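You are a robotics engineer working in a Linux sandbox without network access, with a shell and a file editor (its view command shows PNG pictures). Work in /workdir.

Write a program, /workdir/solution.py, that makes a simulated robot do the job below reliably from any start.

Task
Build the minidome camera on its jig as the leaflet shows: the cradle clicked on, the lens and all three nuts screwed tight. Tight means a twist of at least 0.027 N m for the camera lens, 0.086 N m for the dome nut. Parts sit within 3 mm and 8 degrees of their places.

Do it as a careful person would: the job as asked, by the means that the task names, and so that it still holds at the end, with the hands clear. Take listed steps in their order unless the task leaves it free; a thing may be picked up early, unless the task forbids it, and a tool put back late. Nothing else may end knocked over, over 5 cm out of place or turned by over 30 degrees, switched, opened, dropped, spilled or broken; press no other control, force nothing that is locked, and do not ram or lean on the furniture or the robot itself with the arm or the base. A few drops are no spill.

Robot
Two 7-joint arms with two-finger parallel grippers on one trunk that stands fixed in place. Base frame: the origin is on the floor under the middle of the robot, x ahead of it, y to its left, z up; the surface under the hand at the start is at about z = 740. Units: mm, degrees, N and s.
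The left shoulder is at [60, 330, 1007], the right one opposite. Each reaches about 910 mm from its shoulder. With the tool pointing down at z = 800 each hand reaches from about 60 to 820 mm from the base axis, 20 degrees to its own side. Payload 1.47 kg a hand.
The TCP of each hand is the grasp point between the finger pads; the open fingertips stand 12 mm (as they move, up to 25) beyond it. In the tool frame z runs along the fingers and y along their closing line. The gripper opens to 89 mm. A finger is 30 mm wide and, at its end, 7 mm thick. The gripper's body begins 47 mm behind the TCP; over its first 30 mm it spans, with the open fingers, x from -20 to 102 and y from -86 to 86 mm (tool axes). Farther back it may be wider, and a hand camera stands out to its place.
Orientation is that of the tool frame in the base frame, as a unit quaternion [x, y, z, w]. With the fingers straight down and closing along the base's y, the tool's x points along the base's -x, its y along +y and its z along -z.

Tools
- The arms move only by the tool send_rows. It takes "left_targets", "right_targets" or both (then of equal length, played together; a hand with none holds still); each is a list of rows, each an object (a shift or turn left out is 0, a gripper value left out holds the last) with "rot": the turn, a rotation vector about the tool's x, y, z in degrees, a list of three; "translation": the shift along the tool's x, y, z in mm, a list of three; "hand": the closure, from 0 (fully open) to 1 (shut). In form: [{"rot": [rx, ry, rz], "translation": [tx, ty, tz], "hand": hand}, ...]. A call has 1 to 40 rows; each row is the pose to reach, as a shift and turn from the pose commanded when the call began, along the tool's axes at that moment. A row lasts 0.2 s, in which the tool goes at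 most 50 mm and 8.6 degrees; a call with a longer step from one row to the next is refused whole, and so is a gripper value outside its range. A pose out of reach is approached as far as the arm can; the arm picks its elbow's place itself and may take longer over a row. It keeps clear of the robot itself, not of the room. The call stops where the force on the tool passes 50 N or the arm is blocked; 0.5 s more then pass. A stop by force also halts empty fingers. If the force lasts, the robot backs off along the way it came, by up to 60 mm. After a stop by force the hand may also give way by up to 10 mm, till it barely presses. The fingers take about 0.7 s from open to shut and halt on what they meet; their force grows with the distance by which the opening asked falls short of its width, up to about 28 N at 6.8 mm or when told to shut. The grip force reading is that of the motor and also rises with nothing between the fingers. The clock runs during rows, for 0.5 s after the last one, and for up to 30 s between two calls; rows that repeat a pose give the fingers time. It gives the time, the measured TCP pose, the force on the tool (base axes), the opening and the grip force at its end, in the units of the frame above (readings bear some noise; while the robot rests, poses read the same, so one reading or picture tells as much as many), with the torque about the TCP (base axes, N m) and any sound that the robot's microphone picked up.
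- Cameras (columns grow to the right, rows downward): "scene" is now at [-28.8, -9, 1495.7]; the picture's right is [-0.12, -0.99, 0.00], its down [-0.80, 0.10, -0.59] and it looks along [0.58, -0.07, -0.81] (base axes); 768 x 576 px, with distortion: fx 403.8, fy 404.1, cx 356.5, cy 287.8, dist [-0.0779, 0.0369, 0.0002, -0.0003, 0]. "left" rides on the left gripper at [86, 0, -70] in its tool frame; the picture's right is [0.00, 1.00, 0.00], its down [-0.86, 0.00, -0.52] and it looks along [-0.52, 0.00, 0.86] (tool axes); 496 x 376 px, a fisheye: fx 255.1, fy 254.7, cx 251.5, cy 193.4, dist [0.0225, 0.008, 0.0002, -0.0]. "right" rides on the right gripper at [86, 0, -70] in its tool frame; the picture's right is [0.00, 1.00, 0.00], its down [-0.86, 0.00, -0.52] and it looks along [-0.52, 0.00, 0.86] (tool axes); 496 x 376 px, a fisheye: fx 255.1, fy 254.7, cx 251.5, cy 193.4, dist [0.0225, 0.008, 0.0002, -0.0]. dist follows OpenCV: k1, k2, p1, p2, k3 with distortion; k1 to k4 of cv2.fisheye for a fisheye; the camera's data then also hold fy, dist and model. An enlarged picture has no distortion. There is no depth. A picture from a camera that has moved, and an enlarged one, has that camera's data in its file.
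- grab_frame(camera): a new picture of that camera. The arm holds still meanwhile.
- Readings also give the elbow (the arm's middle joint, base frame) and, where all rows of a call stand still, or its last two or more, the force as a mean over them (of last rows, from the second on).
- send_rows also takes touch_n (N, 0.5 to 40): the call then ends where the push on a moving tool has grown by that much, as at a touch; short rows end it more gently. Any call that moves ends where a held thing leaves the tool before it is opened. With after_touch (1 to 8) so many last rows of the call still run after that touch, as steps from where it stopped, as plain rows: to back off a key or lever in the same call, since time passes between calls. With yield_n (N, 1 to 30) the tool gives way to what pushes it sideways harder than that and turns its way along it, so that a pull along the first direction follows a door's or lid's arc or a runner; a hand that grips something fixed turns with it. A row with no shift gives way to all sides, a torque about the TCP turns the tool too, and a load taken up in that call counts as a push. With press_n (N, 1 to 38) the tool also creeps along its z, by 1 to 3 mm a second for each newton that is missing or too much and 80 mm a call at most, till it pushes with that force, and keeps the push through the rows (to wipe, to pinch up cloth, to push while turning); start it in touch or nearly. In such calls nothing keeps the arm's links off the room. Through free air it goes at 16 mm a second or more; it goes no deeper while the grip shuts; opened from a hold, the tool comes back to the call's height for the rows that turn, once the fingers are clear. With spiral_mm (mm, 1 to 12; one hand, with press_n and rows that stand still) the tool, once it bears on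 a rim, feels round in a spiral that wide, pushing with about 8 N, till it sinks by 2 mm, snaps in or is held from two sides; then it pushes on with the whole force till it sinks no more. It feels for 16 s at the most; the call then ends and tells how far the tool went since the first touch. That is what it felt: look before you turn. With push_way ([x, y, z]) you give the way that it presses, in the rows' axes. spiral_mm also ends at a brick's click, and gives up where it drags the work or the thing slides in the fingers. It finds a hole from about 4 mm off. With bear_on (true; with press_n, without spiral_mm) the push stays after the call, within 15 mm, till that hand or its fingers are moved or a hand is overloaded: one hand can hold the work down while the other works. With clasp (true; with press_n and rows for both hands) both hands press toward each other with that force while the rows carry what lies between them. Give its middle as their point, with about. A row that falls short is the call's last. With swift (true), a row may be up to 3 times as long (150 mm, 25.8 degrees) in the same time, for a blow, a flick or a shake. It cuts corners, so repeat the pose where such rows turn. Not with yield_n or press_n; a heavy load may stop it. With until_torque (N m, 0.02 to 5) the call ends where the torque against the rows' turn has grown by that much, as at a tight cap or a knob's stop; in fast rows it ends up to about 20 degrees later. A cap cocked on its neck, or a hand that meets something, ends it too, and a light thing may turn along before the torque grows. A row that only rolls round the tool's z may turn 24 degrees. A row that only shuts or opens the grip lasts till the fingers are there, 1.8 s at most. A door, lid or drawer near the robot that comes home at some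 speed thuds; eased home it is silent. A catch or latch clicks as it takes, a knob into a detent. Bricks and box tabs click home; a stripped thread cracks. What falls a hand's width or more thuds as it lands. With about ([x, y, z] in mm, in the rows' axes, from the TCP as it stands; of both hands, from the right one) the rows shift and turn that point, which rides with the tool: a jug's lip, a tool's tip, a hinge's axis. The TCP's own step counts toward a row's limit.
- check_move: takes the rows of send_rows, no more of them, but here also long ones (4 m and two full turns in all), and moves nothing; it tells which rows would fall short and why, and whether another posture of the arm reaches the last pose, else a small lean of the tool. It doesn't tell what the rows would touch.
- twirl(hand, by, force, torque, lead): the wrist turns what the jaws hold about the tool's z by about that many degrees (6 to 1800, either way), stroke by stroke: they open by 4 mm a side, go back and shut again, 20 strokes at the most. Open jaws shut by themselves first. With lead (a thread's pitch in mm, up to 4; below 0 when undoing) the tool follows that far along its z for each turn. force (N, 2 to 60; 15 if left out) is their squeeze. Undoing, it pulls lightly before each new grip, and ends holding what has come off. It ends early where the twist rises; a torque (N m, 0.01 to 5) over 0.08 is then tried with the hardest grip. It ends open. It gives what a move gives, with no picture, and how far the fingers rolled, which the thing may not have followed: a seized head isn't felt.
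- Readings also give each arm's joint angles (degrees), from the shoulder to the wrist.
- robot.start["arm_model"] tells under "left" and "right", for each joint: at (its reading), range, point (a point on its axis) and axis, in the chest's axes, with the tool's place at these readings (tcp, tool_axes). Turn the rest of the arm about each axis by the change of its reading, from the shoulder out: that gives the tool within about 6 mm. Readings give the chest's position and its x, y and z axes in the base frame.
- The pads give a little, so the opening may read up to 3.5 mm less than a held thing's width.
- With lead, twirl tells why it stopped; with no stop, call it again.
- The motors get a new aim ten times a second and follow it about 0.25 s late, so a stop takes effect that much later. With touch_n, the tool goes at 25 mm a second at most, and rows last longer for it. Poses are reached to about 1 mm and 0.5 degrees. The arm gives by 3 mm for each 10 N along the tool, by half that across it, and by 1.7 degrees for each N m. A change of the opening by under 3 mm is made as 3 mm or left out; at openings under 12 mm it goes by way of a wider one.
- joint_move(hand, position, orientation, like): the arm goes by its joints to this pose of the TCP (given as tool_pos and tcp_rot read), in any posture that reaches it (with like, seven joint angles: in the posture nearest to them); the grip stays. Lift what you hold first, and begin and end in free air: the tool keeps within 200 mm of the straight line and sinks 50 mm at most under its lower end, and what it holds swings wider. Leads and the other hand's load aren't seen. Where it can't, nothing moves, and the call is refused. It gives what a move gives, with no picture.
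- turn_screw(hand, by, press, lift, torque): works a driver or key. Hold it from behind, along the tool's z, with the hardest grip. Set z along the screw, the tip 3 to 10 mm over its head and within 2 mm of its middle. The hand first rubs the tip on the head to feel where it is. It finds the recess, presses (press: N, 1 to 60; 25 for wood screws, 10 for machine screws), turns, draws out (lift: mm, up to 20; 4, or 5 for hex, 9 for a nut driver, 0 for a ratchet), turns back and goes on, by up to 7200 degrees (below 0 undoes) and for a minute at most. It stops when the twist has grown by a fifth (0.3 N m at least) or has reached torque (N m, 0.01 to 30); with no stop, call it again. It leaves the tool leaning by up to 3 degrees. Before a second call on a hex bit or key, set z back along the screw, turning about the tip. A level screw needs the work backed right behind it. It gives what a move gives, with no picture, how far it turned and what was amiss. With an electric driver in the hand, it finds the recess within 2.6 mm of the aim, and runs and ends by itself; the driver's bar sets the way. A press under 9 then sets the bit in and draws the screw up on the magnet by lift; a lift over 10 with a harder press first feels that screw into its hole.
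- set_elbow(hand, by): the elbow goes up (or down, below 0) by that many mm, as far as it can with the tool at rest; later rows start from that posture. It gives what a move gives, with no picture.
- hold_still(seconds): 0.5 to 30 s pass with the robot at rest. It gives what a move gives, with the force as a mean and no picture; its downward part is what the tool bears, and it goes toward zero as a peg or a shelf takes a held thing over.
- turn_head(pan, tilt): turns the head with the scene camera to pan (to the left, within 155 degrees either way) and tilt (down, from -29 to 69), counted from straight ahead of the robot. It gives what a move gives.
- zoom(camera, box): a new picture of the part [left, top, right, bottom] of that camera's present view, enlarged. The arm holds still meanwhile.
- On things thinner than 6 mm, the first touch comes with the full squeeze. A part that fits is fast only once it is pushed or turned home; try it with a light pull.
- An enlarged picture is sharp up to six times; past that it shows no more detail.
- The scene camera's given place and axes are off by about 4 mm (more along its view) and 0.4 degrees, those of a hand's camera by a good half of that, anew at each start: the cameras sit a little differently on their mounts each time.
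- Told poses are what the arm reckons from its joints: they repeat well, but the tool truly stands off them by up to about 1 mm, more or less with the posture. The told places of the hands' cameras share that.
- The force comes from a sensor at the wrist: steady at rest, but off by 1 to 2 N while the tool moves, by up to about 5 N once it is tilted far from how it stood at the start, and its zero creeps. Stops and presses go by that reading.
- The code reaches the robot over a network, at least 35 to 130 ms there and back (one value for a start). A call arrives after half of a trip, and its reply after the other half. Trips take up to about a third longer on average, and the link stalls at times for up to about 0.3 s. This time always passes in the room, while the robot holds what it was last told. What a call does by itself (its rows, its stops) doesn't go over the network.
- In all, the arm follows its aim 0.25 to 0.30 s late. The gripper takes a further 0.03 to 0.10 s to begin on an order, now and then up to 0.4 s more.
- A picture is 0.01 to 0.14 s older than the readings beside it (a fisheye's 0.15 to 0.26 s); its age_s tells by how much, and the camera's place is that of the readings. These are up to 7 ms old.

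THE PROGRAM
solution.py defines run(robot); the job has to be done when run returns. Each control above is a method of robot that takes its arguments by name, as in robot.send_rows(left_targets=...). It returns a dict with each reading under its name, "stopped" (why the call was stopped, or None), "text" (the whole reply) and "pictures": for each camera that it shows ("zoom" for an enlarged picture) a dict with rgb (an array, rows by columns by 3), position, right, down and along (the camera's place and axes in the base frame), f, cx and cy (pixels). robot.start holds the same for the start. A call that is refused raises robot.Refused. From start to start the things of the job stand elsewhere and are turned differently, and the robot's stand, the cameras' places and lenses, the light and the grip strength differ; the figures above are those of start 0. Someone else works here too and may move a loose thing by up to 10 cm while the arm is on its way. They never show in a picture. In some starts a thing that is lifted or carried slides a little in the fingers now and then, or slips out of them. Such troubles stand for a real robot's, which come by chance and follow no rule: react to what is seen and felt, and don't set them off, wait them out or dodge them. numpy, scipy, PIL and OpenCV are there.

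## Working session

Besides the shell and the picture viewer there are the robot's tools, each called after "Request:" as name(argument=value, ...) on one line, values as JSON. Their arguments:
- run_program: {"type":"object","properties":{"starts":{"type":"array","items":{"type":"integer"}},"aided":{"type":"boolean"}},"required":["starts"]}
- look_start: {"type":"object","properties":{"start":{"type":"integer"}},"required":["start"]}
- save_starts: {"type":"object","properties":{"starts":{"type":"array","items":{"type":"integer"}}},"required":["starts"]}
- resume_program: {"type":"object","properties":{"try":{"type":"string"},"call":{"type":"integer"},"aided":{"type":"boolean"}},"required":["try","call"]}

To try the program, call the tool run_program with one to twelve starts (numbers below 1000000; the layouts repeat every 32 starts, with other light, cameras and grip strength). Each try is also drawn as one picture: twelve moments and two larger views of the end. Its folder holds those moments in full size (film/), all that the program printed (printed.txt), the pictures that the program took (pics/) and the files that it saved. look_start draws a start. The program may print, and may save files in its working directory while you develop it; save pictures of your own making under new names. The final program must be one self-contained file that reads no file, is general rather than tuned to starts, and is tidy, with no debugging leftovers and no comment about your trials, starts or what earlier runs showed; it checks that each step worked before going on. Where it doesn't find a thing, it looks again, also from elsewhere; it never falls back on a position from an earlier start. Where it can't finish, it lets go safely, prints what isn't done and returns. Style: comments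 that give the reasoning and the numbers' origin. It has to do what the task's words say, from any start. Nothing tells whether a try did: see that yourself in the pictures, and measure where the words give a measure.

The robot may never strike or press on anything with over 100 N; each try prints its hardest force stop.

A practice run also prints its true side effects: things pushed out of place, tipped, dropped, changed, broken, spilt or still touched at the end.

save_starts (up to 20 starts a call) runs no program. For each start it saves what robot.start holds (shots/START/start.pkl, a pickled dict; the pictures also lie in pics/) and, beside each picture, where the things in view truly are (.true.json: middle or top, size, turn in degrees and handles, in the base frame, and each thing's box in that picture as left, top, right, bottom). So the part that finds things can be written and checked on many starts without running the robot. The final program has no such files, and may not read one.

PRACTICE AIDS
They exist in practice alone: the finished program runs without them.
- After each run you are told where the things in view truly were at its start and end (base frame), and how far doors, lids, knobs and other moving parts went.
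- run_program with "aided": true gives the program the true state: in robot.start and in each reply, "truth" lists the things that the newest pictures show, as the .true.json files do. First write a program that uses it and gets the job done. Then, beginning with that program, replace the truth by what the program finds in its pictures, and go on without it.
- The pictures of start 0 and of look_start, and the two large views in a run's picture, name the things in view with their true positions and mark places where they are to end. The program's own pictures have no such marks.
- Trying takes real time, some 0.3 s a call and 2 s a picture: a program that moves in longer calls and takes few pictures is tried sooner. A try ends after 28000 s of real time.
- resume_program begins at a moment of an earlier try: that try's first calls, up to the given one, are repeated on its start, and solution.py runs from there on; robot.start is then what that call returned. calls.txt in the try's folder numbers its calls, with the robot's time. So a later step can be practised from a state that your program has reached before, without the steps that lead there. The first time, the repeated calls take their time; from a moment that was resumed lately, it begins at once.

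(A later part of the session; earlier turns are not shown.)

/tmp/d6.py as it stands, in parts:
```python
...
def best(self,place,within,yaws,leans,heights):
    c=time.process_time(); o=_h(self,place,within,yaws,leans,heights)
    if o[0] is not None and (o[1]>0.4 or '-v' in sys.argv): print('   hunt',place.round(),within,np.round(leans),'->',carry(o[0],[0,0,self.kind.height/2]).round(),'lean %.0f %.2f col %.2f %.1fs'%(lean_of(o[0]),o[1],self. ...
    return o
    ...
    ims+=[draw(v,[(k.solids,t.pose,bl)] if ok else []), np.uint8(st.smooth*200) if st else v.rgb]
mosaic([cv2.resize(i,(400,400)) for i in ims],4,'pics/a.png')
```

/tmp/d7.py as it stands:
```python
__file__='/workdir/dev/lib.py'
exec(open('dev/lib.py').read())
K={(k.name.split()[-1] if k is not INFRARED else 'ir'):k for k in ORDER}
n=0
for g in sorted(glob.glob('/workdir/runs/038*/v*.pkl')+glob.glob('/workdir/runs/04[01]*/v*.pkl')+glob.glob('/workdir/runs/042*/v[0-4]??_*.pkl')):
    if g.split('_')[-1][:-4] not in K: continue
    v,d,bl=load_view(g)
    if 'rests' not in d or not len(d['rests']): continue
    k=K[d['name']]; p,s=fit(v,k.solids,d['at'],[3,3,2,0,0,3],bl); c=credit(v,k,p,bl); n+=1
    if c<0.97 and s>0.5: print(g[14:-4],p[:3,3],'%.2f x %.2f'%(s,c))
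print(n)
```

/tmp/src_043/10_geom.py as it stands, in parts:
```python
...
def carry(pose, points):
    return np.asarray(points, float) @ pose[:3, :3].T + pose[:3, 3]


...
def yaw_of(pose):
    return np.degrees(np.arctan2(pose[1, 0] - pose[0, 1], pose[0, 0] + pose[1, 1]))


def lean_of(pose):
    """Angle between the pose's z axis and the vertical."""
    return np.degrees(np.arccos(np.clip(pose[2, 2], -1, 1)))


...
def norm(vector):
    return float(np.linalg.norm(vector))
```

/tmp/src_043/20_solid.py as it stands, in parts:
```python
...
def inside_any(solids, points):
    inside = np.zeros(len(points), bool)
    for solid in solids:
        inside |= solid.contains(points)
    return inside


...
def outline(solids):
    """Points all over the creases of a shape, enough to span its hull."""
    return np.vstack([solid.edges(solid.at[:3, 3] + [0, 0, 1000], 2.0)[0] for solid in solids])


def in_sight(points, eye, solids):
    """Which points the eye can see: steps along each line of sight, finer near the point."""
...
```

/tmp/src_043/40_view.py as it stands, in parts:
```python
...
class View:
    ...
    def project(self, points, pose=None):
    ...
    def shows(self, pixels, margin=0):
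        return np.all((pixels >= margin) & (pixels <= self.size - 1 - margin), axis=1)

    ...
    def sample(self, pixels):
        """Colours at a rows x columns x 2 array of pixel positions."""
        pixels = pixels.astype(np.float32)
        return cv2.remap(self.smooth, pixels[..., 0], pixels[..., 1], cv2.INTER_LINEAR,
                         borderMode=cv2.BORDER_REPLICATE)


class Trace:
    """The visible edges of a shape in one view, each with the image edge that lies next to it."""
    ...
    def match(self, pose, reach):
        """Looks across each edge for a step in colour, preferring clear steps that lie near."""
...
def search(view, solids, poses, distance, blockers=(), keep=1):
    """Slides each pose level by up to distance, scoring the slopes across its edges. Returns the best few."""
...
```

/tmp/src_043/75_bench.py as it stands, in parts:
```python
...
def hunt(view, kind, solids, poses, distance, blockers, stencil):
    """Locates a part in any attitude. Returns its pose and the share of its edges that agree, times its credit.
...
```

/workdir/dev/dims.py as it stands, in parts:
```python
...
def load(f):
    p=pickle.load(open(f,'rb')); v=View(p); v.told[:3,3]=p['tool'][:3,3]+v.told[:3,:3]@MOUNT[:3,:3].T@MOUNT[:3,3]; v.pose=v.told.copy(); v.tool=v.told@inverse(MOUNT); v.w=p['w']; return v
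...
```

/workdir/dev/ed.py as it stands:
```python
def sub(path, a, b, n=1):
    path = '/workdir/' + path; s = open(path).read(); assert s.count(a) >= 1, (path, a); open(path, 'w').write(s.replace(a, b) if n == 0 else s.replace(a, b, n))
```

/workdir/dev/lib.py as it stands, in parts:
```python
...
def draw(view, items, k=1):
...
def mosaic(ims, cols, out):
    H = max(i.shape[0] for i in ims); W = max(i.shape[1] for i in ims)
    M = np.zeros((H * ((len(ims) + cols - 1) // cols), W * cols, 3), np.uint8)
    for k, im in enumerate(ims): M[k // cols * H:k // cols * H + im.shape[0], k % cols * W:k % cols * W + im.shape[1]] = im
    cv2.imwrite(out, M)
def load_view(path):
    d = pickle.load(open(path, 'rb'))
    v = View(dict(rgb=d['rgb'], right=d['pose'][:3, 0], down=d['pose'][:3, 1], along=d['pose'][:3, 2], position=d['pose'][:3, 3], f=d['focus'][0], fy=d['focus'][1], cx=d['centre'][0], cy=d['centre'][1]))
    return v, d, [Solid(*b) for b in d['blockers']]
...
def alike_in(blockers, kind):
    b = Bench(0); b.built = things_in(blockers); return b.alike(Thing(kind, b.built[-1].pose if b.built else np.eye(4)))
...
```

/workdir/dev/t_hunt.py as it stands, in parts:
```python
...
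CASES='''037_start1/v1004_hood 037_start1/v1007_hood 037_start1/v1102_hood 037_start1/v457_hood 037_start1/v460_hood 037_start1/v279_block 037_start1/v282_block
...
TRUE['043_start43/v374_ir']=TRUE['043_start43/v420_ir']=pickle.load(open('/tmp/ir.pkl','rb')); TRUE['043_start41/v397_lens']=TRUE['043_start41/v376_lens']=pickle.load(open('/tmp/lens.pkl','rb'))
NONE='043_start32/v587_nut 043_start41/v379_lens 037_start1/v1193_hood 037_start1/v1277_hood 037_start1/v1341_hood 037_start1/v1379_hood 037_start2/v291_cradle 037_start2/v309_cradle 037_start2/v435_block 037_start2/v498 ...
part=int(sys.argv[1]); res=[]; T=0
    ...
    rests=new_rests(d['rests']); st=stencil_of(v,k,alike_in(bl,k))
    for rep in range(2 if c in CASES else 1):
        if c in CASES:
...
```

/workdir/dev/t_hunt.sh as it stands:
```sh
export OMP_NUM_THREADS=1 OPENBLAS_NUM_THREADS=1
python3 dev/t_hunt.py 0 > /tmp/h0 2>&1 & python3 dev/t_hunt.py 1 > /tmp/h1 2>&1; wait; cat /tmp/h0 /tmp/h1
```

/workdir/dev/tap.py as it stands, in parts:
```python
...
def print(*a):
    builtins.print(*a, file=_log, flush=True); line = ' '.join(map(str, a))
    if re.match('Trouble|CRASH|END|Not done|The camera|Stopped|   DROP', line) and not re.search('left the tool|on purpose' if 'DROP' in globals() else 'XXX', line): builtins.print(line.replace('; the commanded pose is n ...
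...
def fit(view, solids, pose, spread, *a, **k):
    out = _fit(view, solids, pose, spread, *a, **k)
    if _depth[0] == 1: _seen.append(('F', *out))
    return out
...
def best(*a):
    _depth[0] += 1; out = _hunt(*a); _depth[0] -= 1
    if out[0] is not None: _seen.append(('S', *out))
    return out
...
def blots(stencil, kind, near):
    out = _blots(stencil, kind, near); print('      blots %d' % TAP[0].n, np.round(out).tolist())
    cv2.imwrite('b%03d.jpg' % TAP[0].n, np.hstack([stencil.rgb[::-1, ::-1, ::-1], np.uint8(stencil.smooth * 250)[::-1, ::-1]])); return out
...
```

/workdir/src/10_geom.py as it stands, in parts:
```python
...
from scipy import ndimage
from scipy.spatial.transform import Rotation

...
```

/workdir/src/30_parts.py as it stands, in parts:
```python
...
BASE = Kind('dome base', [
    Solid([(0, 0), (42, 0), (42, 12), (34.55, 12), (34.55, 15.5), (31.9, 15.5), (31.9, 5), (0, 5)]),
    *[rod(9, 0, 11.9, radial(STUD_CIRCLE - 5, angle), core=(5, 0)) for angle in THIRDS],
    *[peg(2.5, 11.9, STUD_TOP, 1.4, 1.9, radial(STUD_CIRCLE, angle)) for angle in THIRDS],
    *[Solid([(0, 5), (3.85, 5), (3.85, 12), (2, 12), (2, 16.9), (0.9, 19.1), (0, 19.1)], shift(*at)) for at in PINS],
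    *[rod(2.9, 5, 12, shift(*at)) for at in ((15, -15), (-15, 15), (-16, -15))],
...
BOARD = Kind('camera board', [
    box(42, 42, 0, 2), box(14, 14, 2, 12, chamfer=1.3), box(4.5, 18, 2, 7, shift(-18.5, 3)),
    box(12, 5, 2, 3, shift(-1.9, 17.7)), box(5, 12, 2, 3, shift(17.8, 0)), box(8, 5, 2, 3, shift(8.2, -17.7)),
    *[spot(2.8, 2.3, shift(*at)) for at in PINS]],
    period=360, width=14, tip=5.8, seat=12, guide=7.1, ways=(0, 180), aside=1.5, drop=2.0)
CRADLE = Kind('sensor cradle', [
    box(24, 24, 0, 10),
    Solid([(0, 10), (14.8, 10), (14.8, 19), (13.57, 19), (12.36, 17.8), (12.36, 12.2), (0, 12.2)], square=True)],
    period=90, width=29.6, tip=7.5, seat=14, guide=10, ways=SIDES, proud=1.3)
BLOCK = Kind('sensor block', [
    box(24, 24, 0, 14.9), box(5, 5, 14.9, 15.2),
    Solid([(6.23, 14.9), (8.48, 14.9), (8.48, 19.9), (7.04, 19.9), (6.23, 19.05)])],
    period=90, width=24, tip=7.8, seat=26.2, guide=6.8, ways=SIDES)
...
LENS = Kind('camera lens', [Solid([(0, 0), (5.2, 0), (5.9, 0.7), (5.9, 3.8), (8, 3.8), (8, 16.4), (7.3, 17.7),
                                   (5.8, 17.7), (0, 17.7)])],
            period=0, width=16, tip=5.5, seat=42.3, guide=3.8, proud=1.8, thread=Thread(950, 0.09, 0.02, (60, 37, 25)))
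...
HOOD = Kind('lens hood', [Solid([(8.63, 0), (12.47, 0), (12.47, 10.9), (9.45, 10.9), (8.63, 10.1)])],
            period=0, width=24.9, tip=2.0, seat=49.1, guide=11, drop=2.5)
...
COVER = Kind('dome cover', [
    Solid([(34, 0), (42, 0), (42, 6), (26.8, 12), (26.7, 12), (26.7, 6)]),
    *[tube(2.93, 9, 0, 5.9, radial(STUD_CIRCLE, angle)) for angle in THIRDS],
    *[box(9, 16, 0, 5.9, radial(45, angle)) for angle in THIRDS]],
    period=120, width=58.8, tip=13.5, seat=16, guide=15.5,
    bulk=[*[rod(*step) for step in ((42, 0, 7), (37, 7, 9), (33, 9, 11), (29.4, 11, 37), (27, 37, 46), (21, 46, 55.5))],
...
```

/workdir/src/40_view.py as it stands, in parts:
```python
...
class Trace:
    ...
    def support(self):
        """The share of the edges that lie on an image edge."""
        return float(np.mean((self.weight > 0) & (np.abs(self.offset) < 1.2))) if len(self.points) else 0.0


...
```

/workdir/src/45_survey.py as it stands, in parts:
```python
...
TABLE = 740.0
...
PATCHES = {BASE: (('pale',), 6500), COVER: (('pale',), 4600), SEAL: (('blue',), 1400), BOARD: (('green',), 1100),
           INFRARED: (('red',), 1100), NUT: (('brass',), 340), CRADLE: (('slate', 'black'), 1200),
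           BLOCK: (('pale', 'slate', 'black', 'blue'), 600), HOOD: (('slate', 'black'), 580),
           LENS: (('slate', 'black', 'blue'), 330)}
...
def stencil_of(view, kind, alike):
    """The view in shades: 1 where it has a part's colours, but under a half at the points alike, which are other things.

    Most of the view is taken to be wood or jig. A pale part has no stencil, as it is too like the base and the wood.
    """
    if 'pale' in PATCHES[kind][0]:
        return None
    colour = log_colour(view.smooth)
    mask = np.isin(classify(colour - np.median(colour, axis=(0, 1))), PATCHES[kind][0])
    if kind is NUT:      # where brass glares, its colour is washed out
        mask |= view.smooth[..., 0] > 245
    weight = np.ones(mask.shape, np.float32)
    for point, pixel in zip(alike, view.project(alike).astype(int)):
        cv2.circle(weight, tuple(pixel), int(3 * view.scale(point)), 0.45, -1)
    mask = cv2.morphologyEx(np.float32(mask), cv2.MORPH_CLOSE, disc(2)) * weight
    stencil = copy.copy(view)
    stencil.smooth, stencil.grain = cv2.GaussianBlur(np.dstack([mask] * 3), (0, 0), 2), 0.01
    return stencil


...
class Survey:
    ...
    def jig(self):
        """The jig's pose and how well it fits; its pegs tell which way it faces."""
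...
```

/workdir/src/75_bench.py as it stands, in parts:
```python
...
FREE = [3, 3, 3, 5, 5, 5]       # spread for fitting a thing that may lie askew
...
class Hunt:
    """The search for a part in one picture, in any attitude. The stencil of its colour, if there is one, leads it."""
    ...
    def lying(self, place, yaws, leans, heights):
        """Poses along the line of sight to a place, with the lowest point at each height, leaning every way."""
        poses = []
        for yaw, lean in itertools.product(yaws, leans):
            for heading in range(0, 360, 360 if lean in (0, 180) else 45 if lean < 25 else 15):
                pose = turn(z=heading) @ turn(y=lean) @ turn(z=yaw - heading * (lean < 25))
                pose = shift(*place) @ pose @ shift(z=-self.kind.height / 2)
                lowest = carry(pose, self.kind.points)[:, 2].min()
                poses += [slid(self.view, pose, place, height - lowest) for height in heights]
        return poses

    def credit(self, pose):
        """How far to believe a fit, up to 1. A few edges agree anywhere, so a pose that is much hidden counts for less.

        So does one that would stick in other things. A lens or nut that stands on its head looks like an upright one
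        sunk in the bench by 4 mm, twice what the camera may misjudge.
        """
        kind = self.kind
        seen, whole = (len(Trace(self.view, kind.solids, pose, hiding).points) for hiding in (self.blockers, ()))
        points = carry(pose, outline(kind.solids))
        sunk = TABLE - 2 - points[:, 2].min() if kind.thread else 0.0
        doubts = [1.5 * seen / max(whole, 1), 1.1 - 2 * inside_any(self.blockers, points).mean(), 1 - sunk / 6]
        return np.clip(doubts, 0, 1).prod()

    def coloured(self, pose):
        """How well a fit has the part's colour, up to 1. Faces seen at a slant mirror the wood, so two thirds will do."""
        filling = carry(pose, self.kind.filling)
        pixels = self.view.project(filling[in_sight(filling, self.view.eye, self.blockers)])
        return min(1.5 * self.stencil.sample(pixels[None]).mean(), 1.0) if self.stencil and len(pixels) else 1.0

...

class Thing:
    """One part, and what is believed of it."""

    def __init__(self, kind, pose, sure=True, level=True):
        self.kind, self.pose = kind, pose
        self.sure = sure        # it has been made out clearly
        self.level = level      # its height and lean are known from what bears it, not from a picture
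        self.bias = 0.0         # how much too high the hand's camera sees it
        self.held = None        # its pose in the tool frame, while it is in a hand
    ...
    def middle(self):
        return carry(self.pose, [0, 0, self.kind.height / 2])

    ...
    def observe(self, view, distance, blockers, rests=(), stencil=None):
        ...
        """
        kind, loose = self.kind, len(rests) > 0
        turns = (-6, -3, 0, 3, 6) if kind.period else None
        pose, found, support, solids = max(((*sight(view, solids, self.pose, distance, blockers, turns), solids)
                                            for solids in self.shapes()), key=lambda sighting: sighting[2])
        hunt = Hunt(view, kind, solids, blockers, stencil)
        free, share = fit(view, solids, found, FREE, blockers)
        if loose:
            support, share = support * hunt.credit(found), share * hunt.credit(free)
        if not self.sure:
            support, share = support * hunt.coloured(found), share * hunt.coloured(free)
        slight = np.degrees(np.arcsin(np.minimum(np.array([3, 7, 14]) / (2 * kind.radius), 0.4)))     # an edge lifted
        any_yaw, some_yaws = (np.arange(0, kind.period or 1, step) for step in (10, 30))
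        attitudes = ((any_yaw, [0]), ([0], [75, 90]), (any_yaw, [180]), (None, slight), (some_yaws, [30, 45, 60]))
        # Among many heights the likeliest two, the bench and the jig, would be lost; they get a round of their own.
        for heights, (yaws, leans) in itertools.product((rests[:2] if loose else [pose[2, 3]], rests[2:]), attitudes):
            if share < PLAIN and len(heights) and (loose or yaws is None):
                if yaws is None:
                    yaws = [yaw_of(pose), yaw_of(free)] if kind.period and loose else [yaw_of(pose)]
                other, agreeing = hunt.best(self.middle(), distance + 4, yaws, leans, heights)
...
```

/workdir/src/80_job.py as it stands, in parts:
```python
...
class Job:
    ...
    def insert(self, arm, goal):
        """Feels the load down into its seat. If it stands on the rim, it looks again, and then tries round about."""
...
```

```bash
cd /workdir; export OMP_NUM_THREADS=1; cp /tmp/d6.py /tmp/d7.py; sed -i "s#pics/a.png#pics/b.png#" /tmp/d7.py; timeout 560 python3 /tmp/d7.py 042_start32/v117_board > /tmp/o7 & timeout 560 python3 /tmp/d6.py 037_start1/v282_block 037_start1/v1193_hood 029_start13/v434_hood 042_start32/v179_cradle; wait; cat /tmp/o7; python3 - <<'E'
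__file__='/workdir/dev/lib.py'
exec(open('dev/lib.py').read())
T={g[14:-4]:p for g,p,s in pickle.load(open('/tmp/askew.pkl','rb'))}
for c,k in (('037_start1/v282_block',BLOCK),('042_start32/v179_cradle',CRADLE),('042_start32/v117_board',BOARD)): print(c,Thing(k,T[c]).middle(),lean_of(T[c]))
E
```

```text
037_start1/v282_block
True [516.11 -17.54 752.02] lean 90 0s
037_start1/v1193_hood
   hunt [647. -55. 765.] 44 [30 45 60] -> [677. -73. 754.] lean 61 0.58 col 1.00 3.0s
True [677.18 -73.55 753.54] lean 61 35s
029_start13/v434_hood
   hunt [ 647. -139.  807.] 44 [180] -> [ 652. -145.  825.] lean 176 0.42 col 0.90 0.9s
   hunt [ 647. -139.  807.] 44 [ 7. 16. 24.] -> [ 650. -139.  812.] lean 21 0.80 col 0.99 4.6s
True [ 649.98 -138.76  812.16] lean 21 22s
042_start32/v179_cradle
   hunt [515.  -4. 750.] 44 [75 90] -> [513.  -3. 755.] lean 74 0.69 col 1.00 1.8s
   hunt [515.  -4. 750.] 44 [30 45 60] -> [512.  -3. 760.] lean 67 0.83 col 1.00 6.5s
True [512.16  -2.72 759.62] lean 67 12s
042_start32/v117_board
False [656.89  20.08 758.  ] lean 0 177s
037_start1/v282_block [515.64 -16.97 752.9 ] 90.10669085167986
042_start32/v179_cradle [512.96  -3.27 755.  ] 74.17411053130391
042_start32/v117_board [644.73  20.23 764.61] 21.760967586500737
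```

View /workdir/pics/a.png

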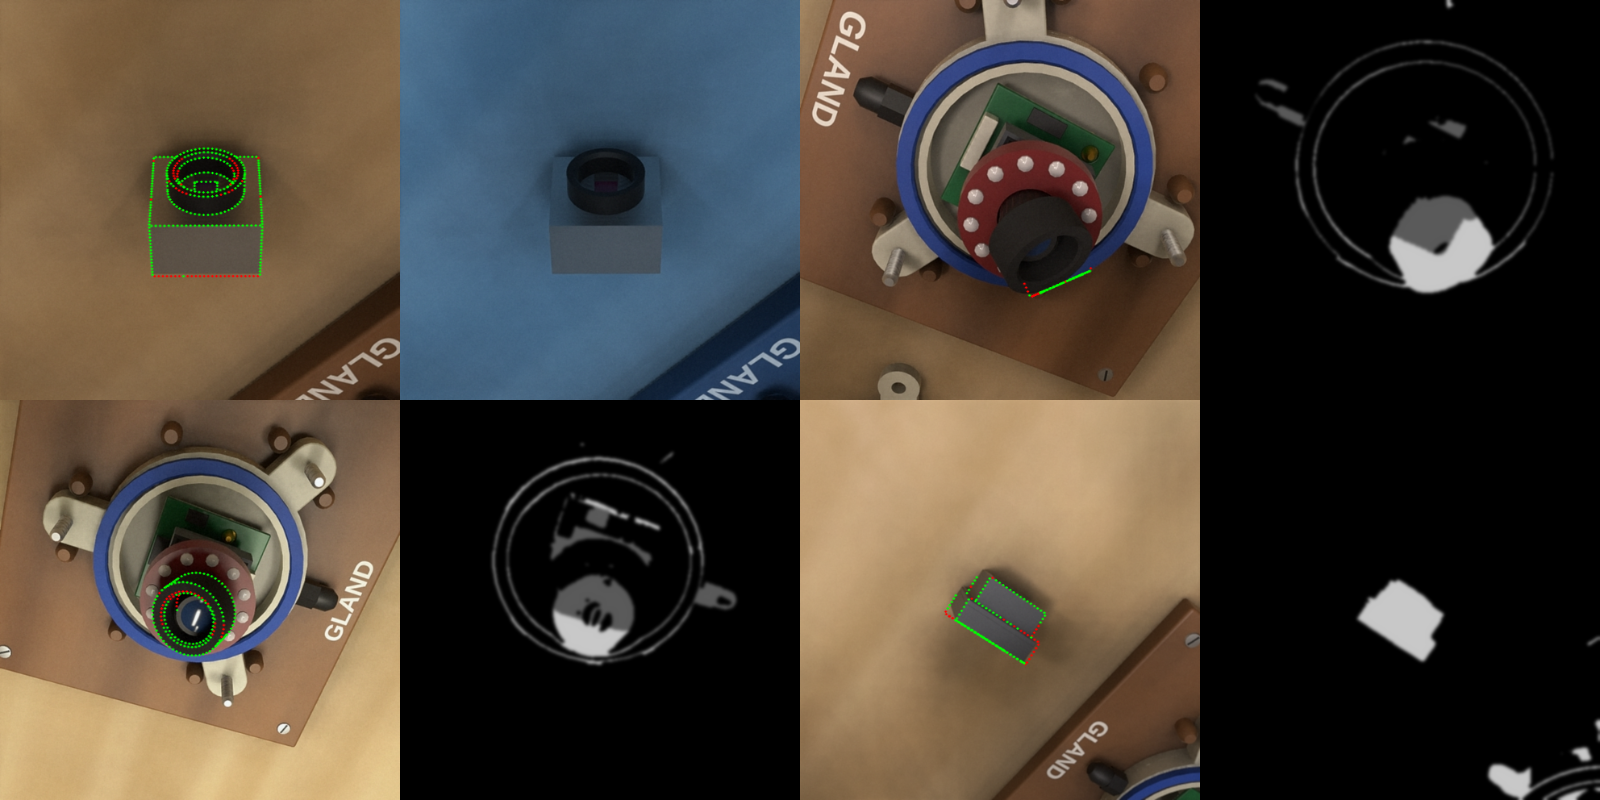

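```bash
cd /workdir; export OMP_NUM_THREADS=1; cat > /tmp/w5.py <<'E'
__file__='/workdir/dev/lib.py'
exec(open('dev/lib.py').read())
T={g[14:-4]:p for g,p,s in pickle.load(open('/tmp/askew.pkl','rb'))}
c='042_start32/v117_board'; v,d,bl=load_view('runs/%s.pkl'%c); st=stencil_of(v,BOARD,alike_in(bl,BOARD)); h=Hunt(v,BOARD,BOARD.solids,bl,st)
p,s=fit(v,BOARD.solids,T[c],FREE,bl); print(s,h.credit(p),h.coloured(p),yaw_of(p),yaw_of(d['before']))
ims=[draw(v,[(BOARD.solids,p,bl)]),np.uint8(st.smooth*250)]
c='037_start1/v1193_hood'; v,d,bl=load_view('runs/%s.pkl'%c); st=stencil_of(v,HOOD,alike_in(bl,HOOD)); h=Hunt(v,HOOD,HOOD.solids,bl,st)
p,s=h.best(Thing(HOOD,d['before']).middle(),44,[0],[30,45,60],[740,752]); print(s,h.credit(p),h.coloured(p),[len(Trace(v,HOOD.solids,p,b).points) for b in (bl,())])
ims+=[draw(v,[(HOOD.solids,p,bl)])]
c='037_start1/v282_block'; v,d,bl=load_view('runs/%s.pkl'%c); h=Hunt(v,BLOCK,BLOCK.solids,bl,None); m=Thing(BLOCK,T[c]).middle()
for a in (([0],[75,90]),(np.arange(0,90,10),[0]),([0],[5,12,24])):
    p,s=h.best(m+[3,3,-2],20,*a,[740,752]); print(a,s,lean_of(p),Thing(BLOCK,p).middle())
    if len(a[0])>1: ims+=[draw(v,[(BLOCK.solids,p,bl)])]
mosaic([cv2.resize(i,(400,400)) for i in ims],4,'pics/a.png')
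E
python3 /tmp/w5.py
```

```text
0.8571428571428571 1.0 0.06764965 4.893951833368169 11.91721176013803
0.5761654831738191 0.7341463414634147 1.0 [79, 108]
([0], [75, 90]) 0.8212290502793296 93.04153101535883 [518.31 -20.3  752.43]
(array([ 0, 10, 20, 30, 40, 50, 60, 70, 80]), [0]) 0.33031674208144796 5.86127676802179 [511.81 -11.9  747.27]
([0], [5, 12, 24]) 0.2793733681462141 24.351451912859346 [511.8  -11.39 750.17]
```

View /workdir/pics/a.png

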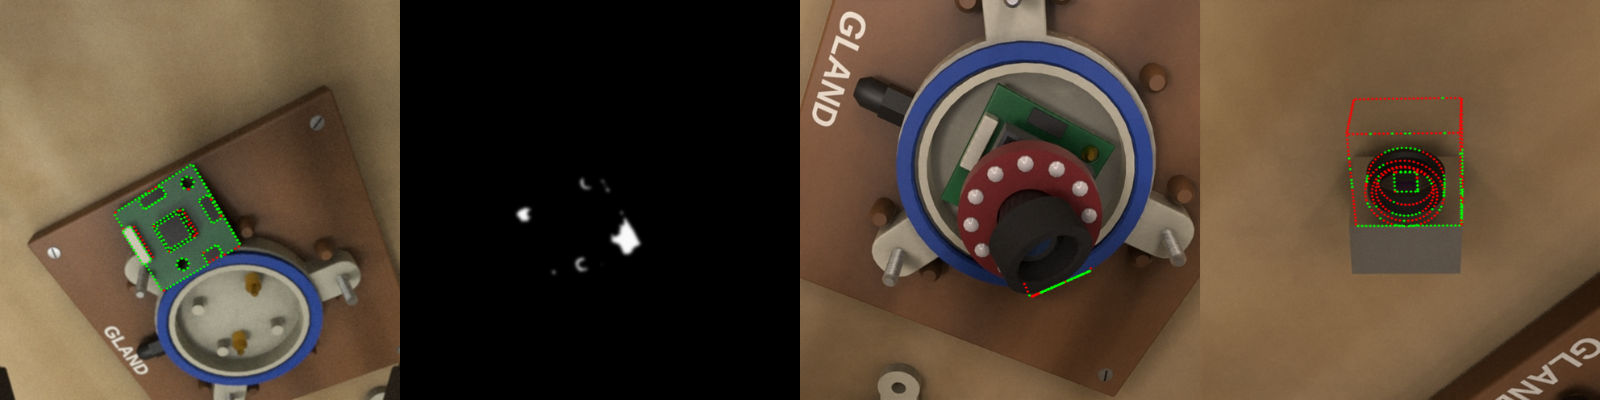

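```bash
cd /workdir; export OMP_NUM_THREADS=1; cat > /tmp/w6.py <<'E'
__file__='/workdir/dev/lib.py'
exec(open('dev/lib.py').read())
from scipy.spatial.distance import cdist
def rate(v,k,p,bl):
    t=Trace(v,k.solids,p,bl); t.match(p,1.5)
    if len(t.points)<12: return 0
    w=1/np.maximum(1-cdist(t.pixels,t.pixels)/5,0).sum(1)
    return np.average((t.weight>0)&(np.abs(t.offset)<1.2),weights=w)
T={g[14:-4]:p for g,p,s in pickle.load(open('/tmp/askew.pkl','rb'))}
c='037_start1/v282_block'; v,d,bl=load_view('runs/%s.pkl'%c); h=Hunt(v,BLOCK,BLOCK.solids,bl,None); m=Thing(BLOCK,T[c]).middle()
p,s=h.best(m+[3,3,-2],20,[0],[75,90],[740,752]); q,r=fit(v,BLOCK.solids,T[c],FREE,bl); print(s,r,rate(v,BLOCK,p,bl),rate(v,BLOCK,q,bl),p[:3,2],q[:3,2])
mosaic([draw(v,[(BLOCK.solids,p,bl)]),draw(v,[(BLOCK.solids,q,bl)])],2,'pics/a.png')
for c in ('376','394','397','421'):
    v,d,bl=load_view('runs/043_start41/v%s_lens.pkl'%c); st=stencil_of(v,LENS,alike_in(bl,LENS)); h=Hunt(v,LENS,LENS.solids,bl,st)
    b=min(blots(st,LENS,np.array([651,-69,761.])),key=lambda p:norm(p-[659,-90,761])); 
    q,r=fit(v,LENS.solids,pickle.load(open('/tmp/lens.pkl','rb')),FREE,bl); print(c,'true %.2f %.2f'%(r,rate(v,LENS,q,bl)))
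    for leans in ([0],[75,90],[180],[11,24],[30,45,60]):
        P=h.lying(b,[0],leans,[740,752]); out=[]
        for keep in (6,16):
            S=search(st,LENS.solids,P,8,keep=keep)+search(v,LENS.solids,P,8,bl,keep=keep)
            F=[fit(v,LENS.solids,s,FREE,bl) for s in S]; p,s=max([(p,rate(v,LENS,p,bl)*h.credit(p)*h.coloured(p)) for p,s in F],key=lambda f:f[1]); out.append('%.2f %s %s'%(s,p[:3,2].round(1),carry(p,[0,0,8.85])[2].round()))
        print('  ',leans,' | '.join(out))
E
python3 /tmp/w6.py
```

```text
0.8212290502793296 0.8080229226361032 0.808356070937367 0.8026772984486887 [ 0.64 -0.77 -0.05] [-0.64  0.77 -0.  ]
376 true 0.76 0.72
   [0] 0.48 [-0.1 -0.   1. ] 758.0 | 0.48 [-0.1 -0.   1. ] 758.0
   [75, 90] 0.72 [0.2 1.  0. ] 761.0 | 0.72 [0.2 1.  0. ] 761.0
   [180] 0.53 [ 0.1 -0.3 -0.9] 762.0 | 0.53 [ 0.1 -0.3 -0.9] 762.0
   [11, 24] 0.54 [-0.2  0.1  1. ] 768.0 | 0.54 [-0.2  0.1  1. ] 768.0
   [30, 45, 60] 0.51 [-0.   0.8  0.7] 762.0 | 0.53 [-0.6  0.4  0.7] 750.0
394 true 0.67 0.68
   [0] 0.43 [-0.1  0.1  1. ] 757.0 | 0.43 [-0.1  0.1  1. ] 757.0
   [75, 90] 0.53 [-1.   0.2  0.2] 748.0 | 0.67 [ 0.2  1.  -0. ] 763.0
   [180] 0.46 [-0.  0. -1.] 768.0 | 0.46 [-0.  0. -1.] 768.0
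   [11, 24] 0.43 [0.3 0.4 0.9] 766.0 | 0.45 [ 0.3 -0.3  0.9] 753.0
   [30, 45, 60] 0.43 [-0.9  0.   0.5] 760.0 | 0.47 [0.3 0.3 0.9] 768.0
397 true 0.63 0.66
   [0] 0.50 [0.  0.2 1. ] 765.0 | 0.50 [0.  0.2 1. ] 765.0
   [75, 90] 0.59 [-0.9  0.1  0.3] 758.0 | 0.66 [ 0.2  1.  -0. ] 762.0
   [180] 0.50 [ 0.  -0.1 -1. ] 749.0 | 0.56 [-0. -0. -1.] 768.0
   [11, 24] 0.51 [0.2 0.4 0.9] 772.0 | 0.51 [0.3 0.3 0.9] 761.0
   [30, 45, 60] 0.55 [0.2 0.9 0.4] 763.0 | 0.56 [-0.9  0.1  0.5] 756.0
421 true 0.54 0.55
   [0] 0.48 [-0.1 -0.   1. ] 762.0 | 0.48 [-0.1 -0.   1. ] 762.0
   [75, 90] 0.55 [0.2 1.  0.1] 764.0 | 0.55 [0.2 1.  0.1] 764.0
   [180] 0.44 [ 0.  -0.1 -1. ] 764.0 | 0.44 [ 0.  -0.1 -1. ] 764.0
   [11, 24] 0.50 [0.2 0.2 0.9] 769.0 | 0.51 [0.2 0.2 1. ] 769.0
   [30, 45, 60] 0.54 [-0.8  0.2  0.5] 771.0 | 0.56 [-0.7  0.1  0.7] 765.0
```

View /workdir/pics/a.png

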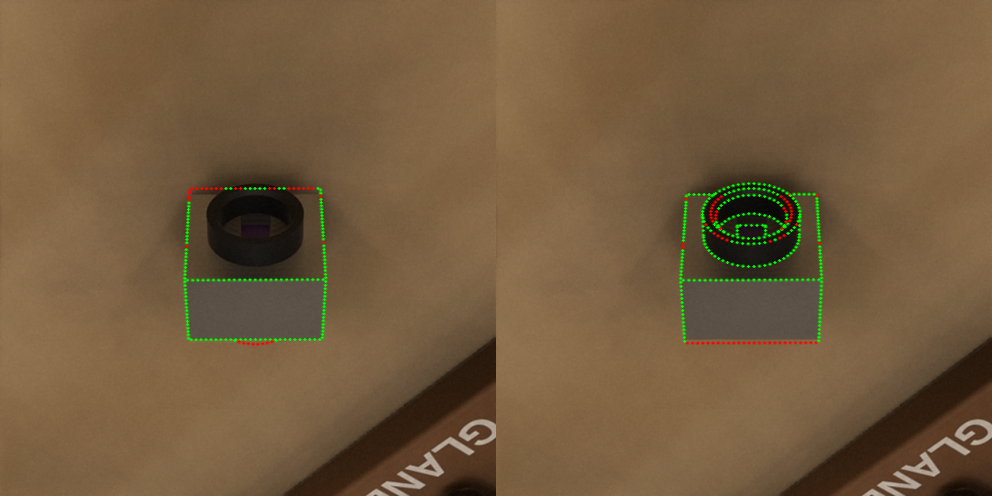

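```bash
cd /workdir; cat > /tmp/e5.py <<'E'
import sys; sys.path.insert(0,'dev')
from ed import sub
sub('src/10_geom.py',"from scipy.spatial.transform","from scipy.spatial.distance import cdist\nfrom scipy.spatial.transform")
sub('src/40_view.py','''        """The share of the edges that lie on an image edge."""
        return float(np.mean((self.weight > 0) & (np.abs(self.offset) < 1.2))) if len(self.points) else 0.0
''','''        """The share of the edges that lie on an image edge; edges that fall together in the picture count as one."""
        counts = 1 / np.maximum(1 - cdist(self.pixels, self.pixels) / 5, 0).sum(axis=1)
        return float(counts[(self.weight > 0) & (np.abs(self.offset) < 1.2)].sum() / max(counts.sum(), 1))
''')
s=open('src/75_bench.py').read()
a=s.index('    def credit'); b=s.index('class Thing')
s=s[:a]+'''    def credit(self, pose, by_colour=True):
        """How far to believe a fit, up to 1. A few edges agree anywhere, so a pose that is much hidden counts for less.

        So does one that would stick in other things, or lacks the part's colour; as faces seen at a slant mirror the
        wood, two thirds of it will do. A lens or nut that stands on its head looks like an upright one sunk in the
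        bench by 4 mm, twice what the camera may misjudge.
        """
        view, kind = self.view, self.kind
        points, filling = carry(pose, outline(kind.solids)), carry(pose, kind.filling)
        pixels = view.project(filling)
        seen = in_sight(filling, view.eye, self.blockers) & view.shows(pixels)
        factors = [2 * seen.mean(), 1.1 - 2 * inside_any(self.blockers, points).mean()]
        if kind.thread:
            factors.append(1 - (TABLE - 2 - points[:, 2].min()) / 6)
        if self.stencil and by_colour and seen.any():
            factors.append(max(1.5 * self.stencil.sample(pixels[None, seen]).mean(), 0.6))
        return np.clip(factors, 0, 1).prod()

    def best(self, place, distance, *attitudes):
        """The best fit within distance of a place: its pose and the share of its edges that agree, times its credit."""
        view, solids, blockers = self.view, self.solids, self.blockers
        starts = search(self.stencil or view, solids, self.lying(place, *attitudes), distance, keep=10)
        if starts:      # off its place a shape is seen at another angle, so it is laid out anew where it seems to be
            place = carry(starts[0], [0, 0, self.kind.height / 2])
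            starts += search(view, solids, self.lying(place, *attitudes), min(distance, 6), blockers, keep=14)
        fits = [fit(view, solids, start, FREE, blockers) for start in starts]
        # Of two fits that agree about as well, the one that accounts for more edges is the likelier.
        return max([(pose, share * self.credit(pose)) for pose, share in fits], default=(None, 0.0),
                   key=lambda found: found[1] * len(Trace(view, solids, found[0], blockers).points) ** 0.2)


'''+s[b:]
open('src/75_bench.py','w').write(s)
sub('src/75_bench.py','''            support, share = support * hunt.credit(found), share * hunt.credit(free)
        if not self.sure:
            support, share = support * hunt.coloured(found), share * hunt.coloured(free)
''','''            support, share = support * hunt.credit(found, not self.sure), share * hunt.credit(free, not self.sure)
''')
sub('src/45_survey.py','''    Most of the view is taken to be wood or jig. A pale part has no stencil, as it is too like the base and the wood.
    """
    if 'pale' in PATCHES[kind][0]:''','''    Most of the view is taken to be wood or jig. Pale parts and the glossy board have no colour to rely on.
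    """
    if kind in (BASE, BOARD, BLOCK, COVER):''')
sub('src/75_bench.py',"360 if lean in (0, 180) else 45 if lean < 25 else 15","360 if lean in (0, 180) else 45 if lean < 25 else 15 if len(yaws) < 4 else 45")
sub('dev/t_hunt.py',"037_start1/v1193_hood 037_start1/v1277_hood 037_start1/v1341_hood 037_start1/v1379_hood ","")
sub('dev/t_hunt.py'," 029_start13/v434_hood 029_start13/v452_hood","")
sub('dev/t_hunt.py',"range(2 if c in CASES else 1)","range(1)")
E
python3 /tmp/e5.py; sed -i 's/self.coloured(o\[0\])/self.credit(o[0])/' /tmp/d6.py; python3 dev/build.py dev/tap.py dev/tail_near.py; (sh dev/t_hunt.sh > /tmp/hh 2>&1 &) ; sleep 420; cat /tmp/hh /tmp/h0 /tmp/h1
```

```text
2285 lines
043_start41/v397_lens 40 6 W
{'+': 23, '-': 0, 'W': 1, 'n': 4, 'F': 0} 353s
042_start32/v584_nut 16 2 W
{'+': 23, '-': 0, 'W': 1, 'n': 4, 'F': 0} 300s
043_start41/v397_lens 40 6 W
{'+': 23, '-': 0, 'W': 1, 'n': 4, 'F': 0} 353s
042_start32/v584_nut 16 2 W
{'+': 23, '-': 0, 'W': 1, 'n': 4, 'F': 0} 300s
```

Request:
run_program(starts=[41,43,44,45])

```text
start 41: the program ran to its end; ended at 552 s after 245 calls; force stops 0; side effects: none; picture: runs/044_start41/film.png
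truly, at the start (base frame, mm): dome base middle [433.0, 50.0, 756.0], turned 47.0 degrees; blue sealing ring middle [748.0, 151.0, 754.0], turned -90.0 degrees; camera board middle [638.0, 239.0, 746.0], turned 103.0 degrees; sensor block middle [572.0, 186.0, 750.0], turned -63.0 degrees; infrared ring middle [608.0, -360.0, 744.0], turned -81.0 degrees; lens hood middle [801.0, -297.0, 745.0], turned -92.0 degrees; dome cover middle [719.0, -185.0, 768.0], turned 17.0 degrees; sensor cradle middle [567.0, 289.0, 749.0], turned 131.0 degrees; camera lens middle [681.0, -287.0, 749.0], turned -120.0 degrees; dome nut middle [615.0, -276.0, 747.0], turned -51.0 degrees; dome nut middle [773.0, -74.0, 747.0], turned 107.0 degrees; dome nut middle [585.0, -196.0, 747.0], turned 45.0 degrees; yellow network plug middle [661.0, 426.0, 746.0], turned -90.0 degrees
truly, at the end (base frame, mm): dome base middle [650.0, -39.0, 768.0], turned -90.0 degrees; blue sealing ring middle [649.0, -40.0, 766.0], turned -105.0 degrees; camera board middle [648.0, -39.0, 770.0], turned -90.0 degrees; sensor block middle [572.0, 186.0, 750.0], turned -63.0 degrees; infrared ring middle [608.0, -360.0, 744.0], turned -81.0 degrees; lens hood middle [801.0, -297.0, 745.0], turned -92.0 degrees; dome cover middle [719.0, -185.0, 768.0], turned 17.0 degrees; sensor cradle middle [649.0, -21.0, 780.0], turned 93.0 degrees; camera lens middle [681.0, -287.0, 749.0], turned -120.0 degrees; dome nut middle [615.0, -276.0, 747.0], turned -51.0 degrees; dome nut middle [773.0, -74.0, 747.0], turned 107.0 degrees; dome nut middle [585.0, -196.0, 747.0], turned 45.0 degrees; leaflet middle [945.0, -39.0, 873.0], turned -90.0 degrees
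   DROP sealing ring at [ 5. 14. 45.]
   DROP camera board at [-2.  6. 41.]
   DROP sensor cradle at [-4.  6. 45.]
Trouble: the sensor cradle is nowhere to be seen
END t 552 real 956

start 43: the program ran to its end; ended at 412 s after 207 calls; force stops 0; side effects: none; picture: runs/044_start43/film.png
truly, at the start (base frame, mm): dome base middle [459.0, 137.0, 756.0], turned -157.0 degrees; blue sealing ring middle [748.0, 151.0, 754.0], turned -90.0 degrees; camera board middle [364.0, 342.0, 746.0], turned 88.0 degrees; sensor block middle [645.0, 305.0, 750.0], turned 51.0 degrees; infrared ring middle [502.0, 10.0, 744.0], turned 55.0 degrees; lens hood middle [568.0, -304.0, 745.0], turned -144.0 degrees; dome cover middle [739.0, -225.0, 768.0], turned 98.0 degrees; sensor cradle middle [661.0, 95.0, 749.0], turned -92.0 degrees; camera lens middle [796.0, -25.0, 749.0], turned -89.0 degrees; dome nut middle [444.0, -6.0, 747.0], turned 9.0 degrees; dome nut middle [590.0, -167.0, 747.0], turned -111.0 degrees; dome nut middle [521.0, -216.0, 747.0], turned -82.0 degrees
truly, at the end (base frame, mm): dome base middle [649.0, -39.0, 768.0], turned -90.0 degrees; blue sealing ring middle [648.0, -39.0, 766.0], turned -108.0 degrees; camera board middle [598.0, -15.0, 767.0], turned -112.0 degrees; sensor block middle [645.0, 305.0, 750.0], turned 51.0 degrees; infrared ring middle [502.0, 10.0, 744.0], turned 55.0 degrees; lens hood middle [568.0, -304.0, 745.0], turned -144.0 degrees; dome cover middle [739.0, -225.0, 768.0], turned 98.0 degrees; sensor cradle middle [661.0, 95.0, 749.0], turned -92.0 degrees; camera lens middle [796.0, -25.0, 749.0], turned -89.0 degrees; dome nut middle [444.0, -6.0, 747.0], turned 9.0 degrees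; dome nut middle [590.0, -167.0, 747.0], turned -111.0 degrees; dome nut middle [521.0, -216.0, 747.0], turned -82.0 degrees; leaflet middle [945.0, -39.0, 873.0], turned -90.0 degrees; dome screw carton middle [988.0, -314.0, 777.0], turned -87.0 degrees
   DROP sealing ring at [19. 41. 45.]
   DROP camera board at [-35.  44.  45.]
Trouble: the camera board is nowhere to be seen
END t 412 real 932

start 44: the program ran to its end; ended at 1066 s after 539 calls; force stops 0; side effects: none; picture: runs/044_start44/film.png
truly, at the start (base frame, mm): dome base middle [472.0, -34.0, 756.0], turned 30.0 degrees; blue sealing ring middle [748.0, 151.0, 754.0], turned -90.0 degrees; camera board middle [541.0, 216.0, 746.0], turned 100.0 degrees; sensor block middle [899.0, 297.0, 750.0], turned 140.0 degrees; infrared ring middle [368.0, -216.0, 744.0], turned 171.0 degrees; lens hood middle [532.0, -211.0, 745.0], turned 138.0 degrees; dome cover middle [667.0, -222.0, 768.0], turned -150.0 degrees; sensor cradle middle [547.0, 146.0, 749.0], turned 154.0 degrees; camera lens middle [508.0, -264.0, 749.0], turned -40.0 degrees; dome nut middle [607.0, -411.0, 747.0], turned -42.0 degrees; dome nut middle [432.0, -194.0, 747.0], turned -25.0 degrees; dome nut middle [758.0, -348.0, 747.0], turned -180.0 degrees
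truly, at the end (base frame, mm): dome base middle [650.0, -39.0, 768.0], turned -90.0 degrees; blue sealing ring middle [649.0, -39.0, 766.0], turned -95.0 degrees; camera board middle [648.0, -39.0, 770.0], turned -93.0 degrees; sensor block middle [648.0, -39.0, 788.0], turned 86.0 degrees; infrared ring middle [512.0, -51.0, 744.0], turned -2.0 degrees; lens hood middle [532.0, -211.0, 745.0], turned 138.0 degrees; dome cover middle [667.0, -222.0, 768.0], turned -150.0 degrees; sensor cradle middle [648.0, -39.0, 776.0], turned -3.0 degrees; camera lens middle [648.0, -39.0, 803.0], turned -25.0 degrees; dome nut middle [607.0, -411.0, 747.0], turned -42.0 degrees; dome nut middle [432.0, -194.0, 747.0], turned -25.0 degrees; dome nut middle [758.0, -348.0, 747.0], turned -180.0 degrees
   DROP sealing ring at [16. 34. 45.]
   DROP sensor cradle at [-37.  61.  45.]
   DROP infrared ring at [-14.  -8.  77.]
END t 1064 real 1615

start 45: the program ran to its end; ended at 1260 s after 697 calls; force stops 0; side effects: none; picture: runs/044_start45/film.png
truly, at the start (base frame, mm): dome base middle [445.0, -121.0, 756.0], turned 163.0 degrees; blue sealing ring middle [748.0, 51.0, 754.0], turned -90.0 degrees; camera board middle [640.0, 147.0, 746.0], turned 22.0 degrees; sensor block middle [657.0, 12.0, 750.0], turned 164.0 degrees; infrared ring middle [600.0, -416.0, 744.0], turned 124.0 degrees; lens hood middle [664.0, -342.0, 745.0], turned -33.0 degrees; dome cover middle [481.0, -488.0, 768.0], turned -21.0 degrees; sensor cradle middle [783.0, 253.0, 749.0], turned -76.0 degrees; camera lens middle [775.0, -180.0, 749.0], turned 104.0 degrees; dome nut middle [718.0, -280.0, 747.0], turned -1.0 degrees; dome nut middle [770.0, -546.0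, 747.0], turned -106.0 degrees; dome nut middle [586.0, -261.0, 747.0], turned 88.0 degrees; yellow network plug middle [661.0, 326.0, 746.0], turned -90.0 degrees
truly, at the end (base frame, mm): dome base middle [650.0, -139.0, 768.0], turned -179.0 degrees; blue sealing ring middle [651.0, -137.0, 766.0], turned -62.0 degrees; camera board middle [650.0, -137.0, 770.0], turned 179.0 degrees; sensor block middle [650.0, -138.0, 788.0], turned 88.0 degrees; infrared ring middle [650.0, -138.0, 797.0], turned 150.0 degrees; lens hood middle [650.0, -138.0, 807.0], turned -132.0 degrees; dome cover middle [510.0, -188.0, 765.0], turned -104.0 degrees; sensor cradle middle [650.0, -137.0, 776.0], turned 179.0 degrees; camera lens middle [650.0, -138.0, 803.0], turned -156.0 degrees; dome nut middle [718.0, -280.0, 747.0], turned -1.0 degrees; dome nut middle [770.0, -546.0, 747.0], turned -106.0 degrees; dome nut middle [586.0, -261.0, 747.0], turned 88.0 degrees; leaflet middle [923.0, -148.0, 873.0], turned -89.0 degrees; drying sachet carton middle [878.0, -514.0, 757.0], turned -152.0 degrees; dome screw carton middle [988.0, -414.0, 777.0], turned -87.0 degrees; grommet carton middle [983.0, -514.0, 777.0], turned -96.0 degrees
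   DROP camera board at [-4. 12. 45.]
   DROP sensor cradle at [-29.  62.  45.]
   DROP sensor block at [ 1. 25. 45.]
   DROP camera lens at [ 43. -13.  55.]
   DROP lens hood at [  0. -28.  77.]
Trouble: no way to take the lens hood
   DROP dome cover at [-12. -21.  77.]
END t 1260 real 1928
```

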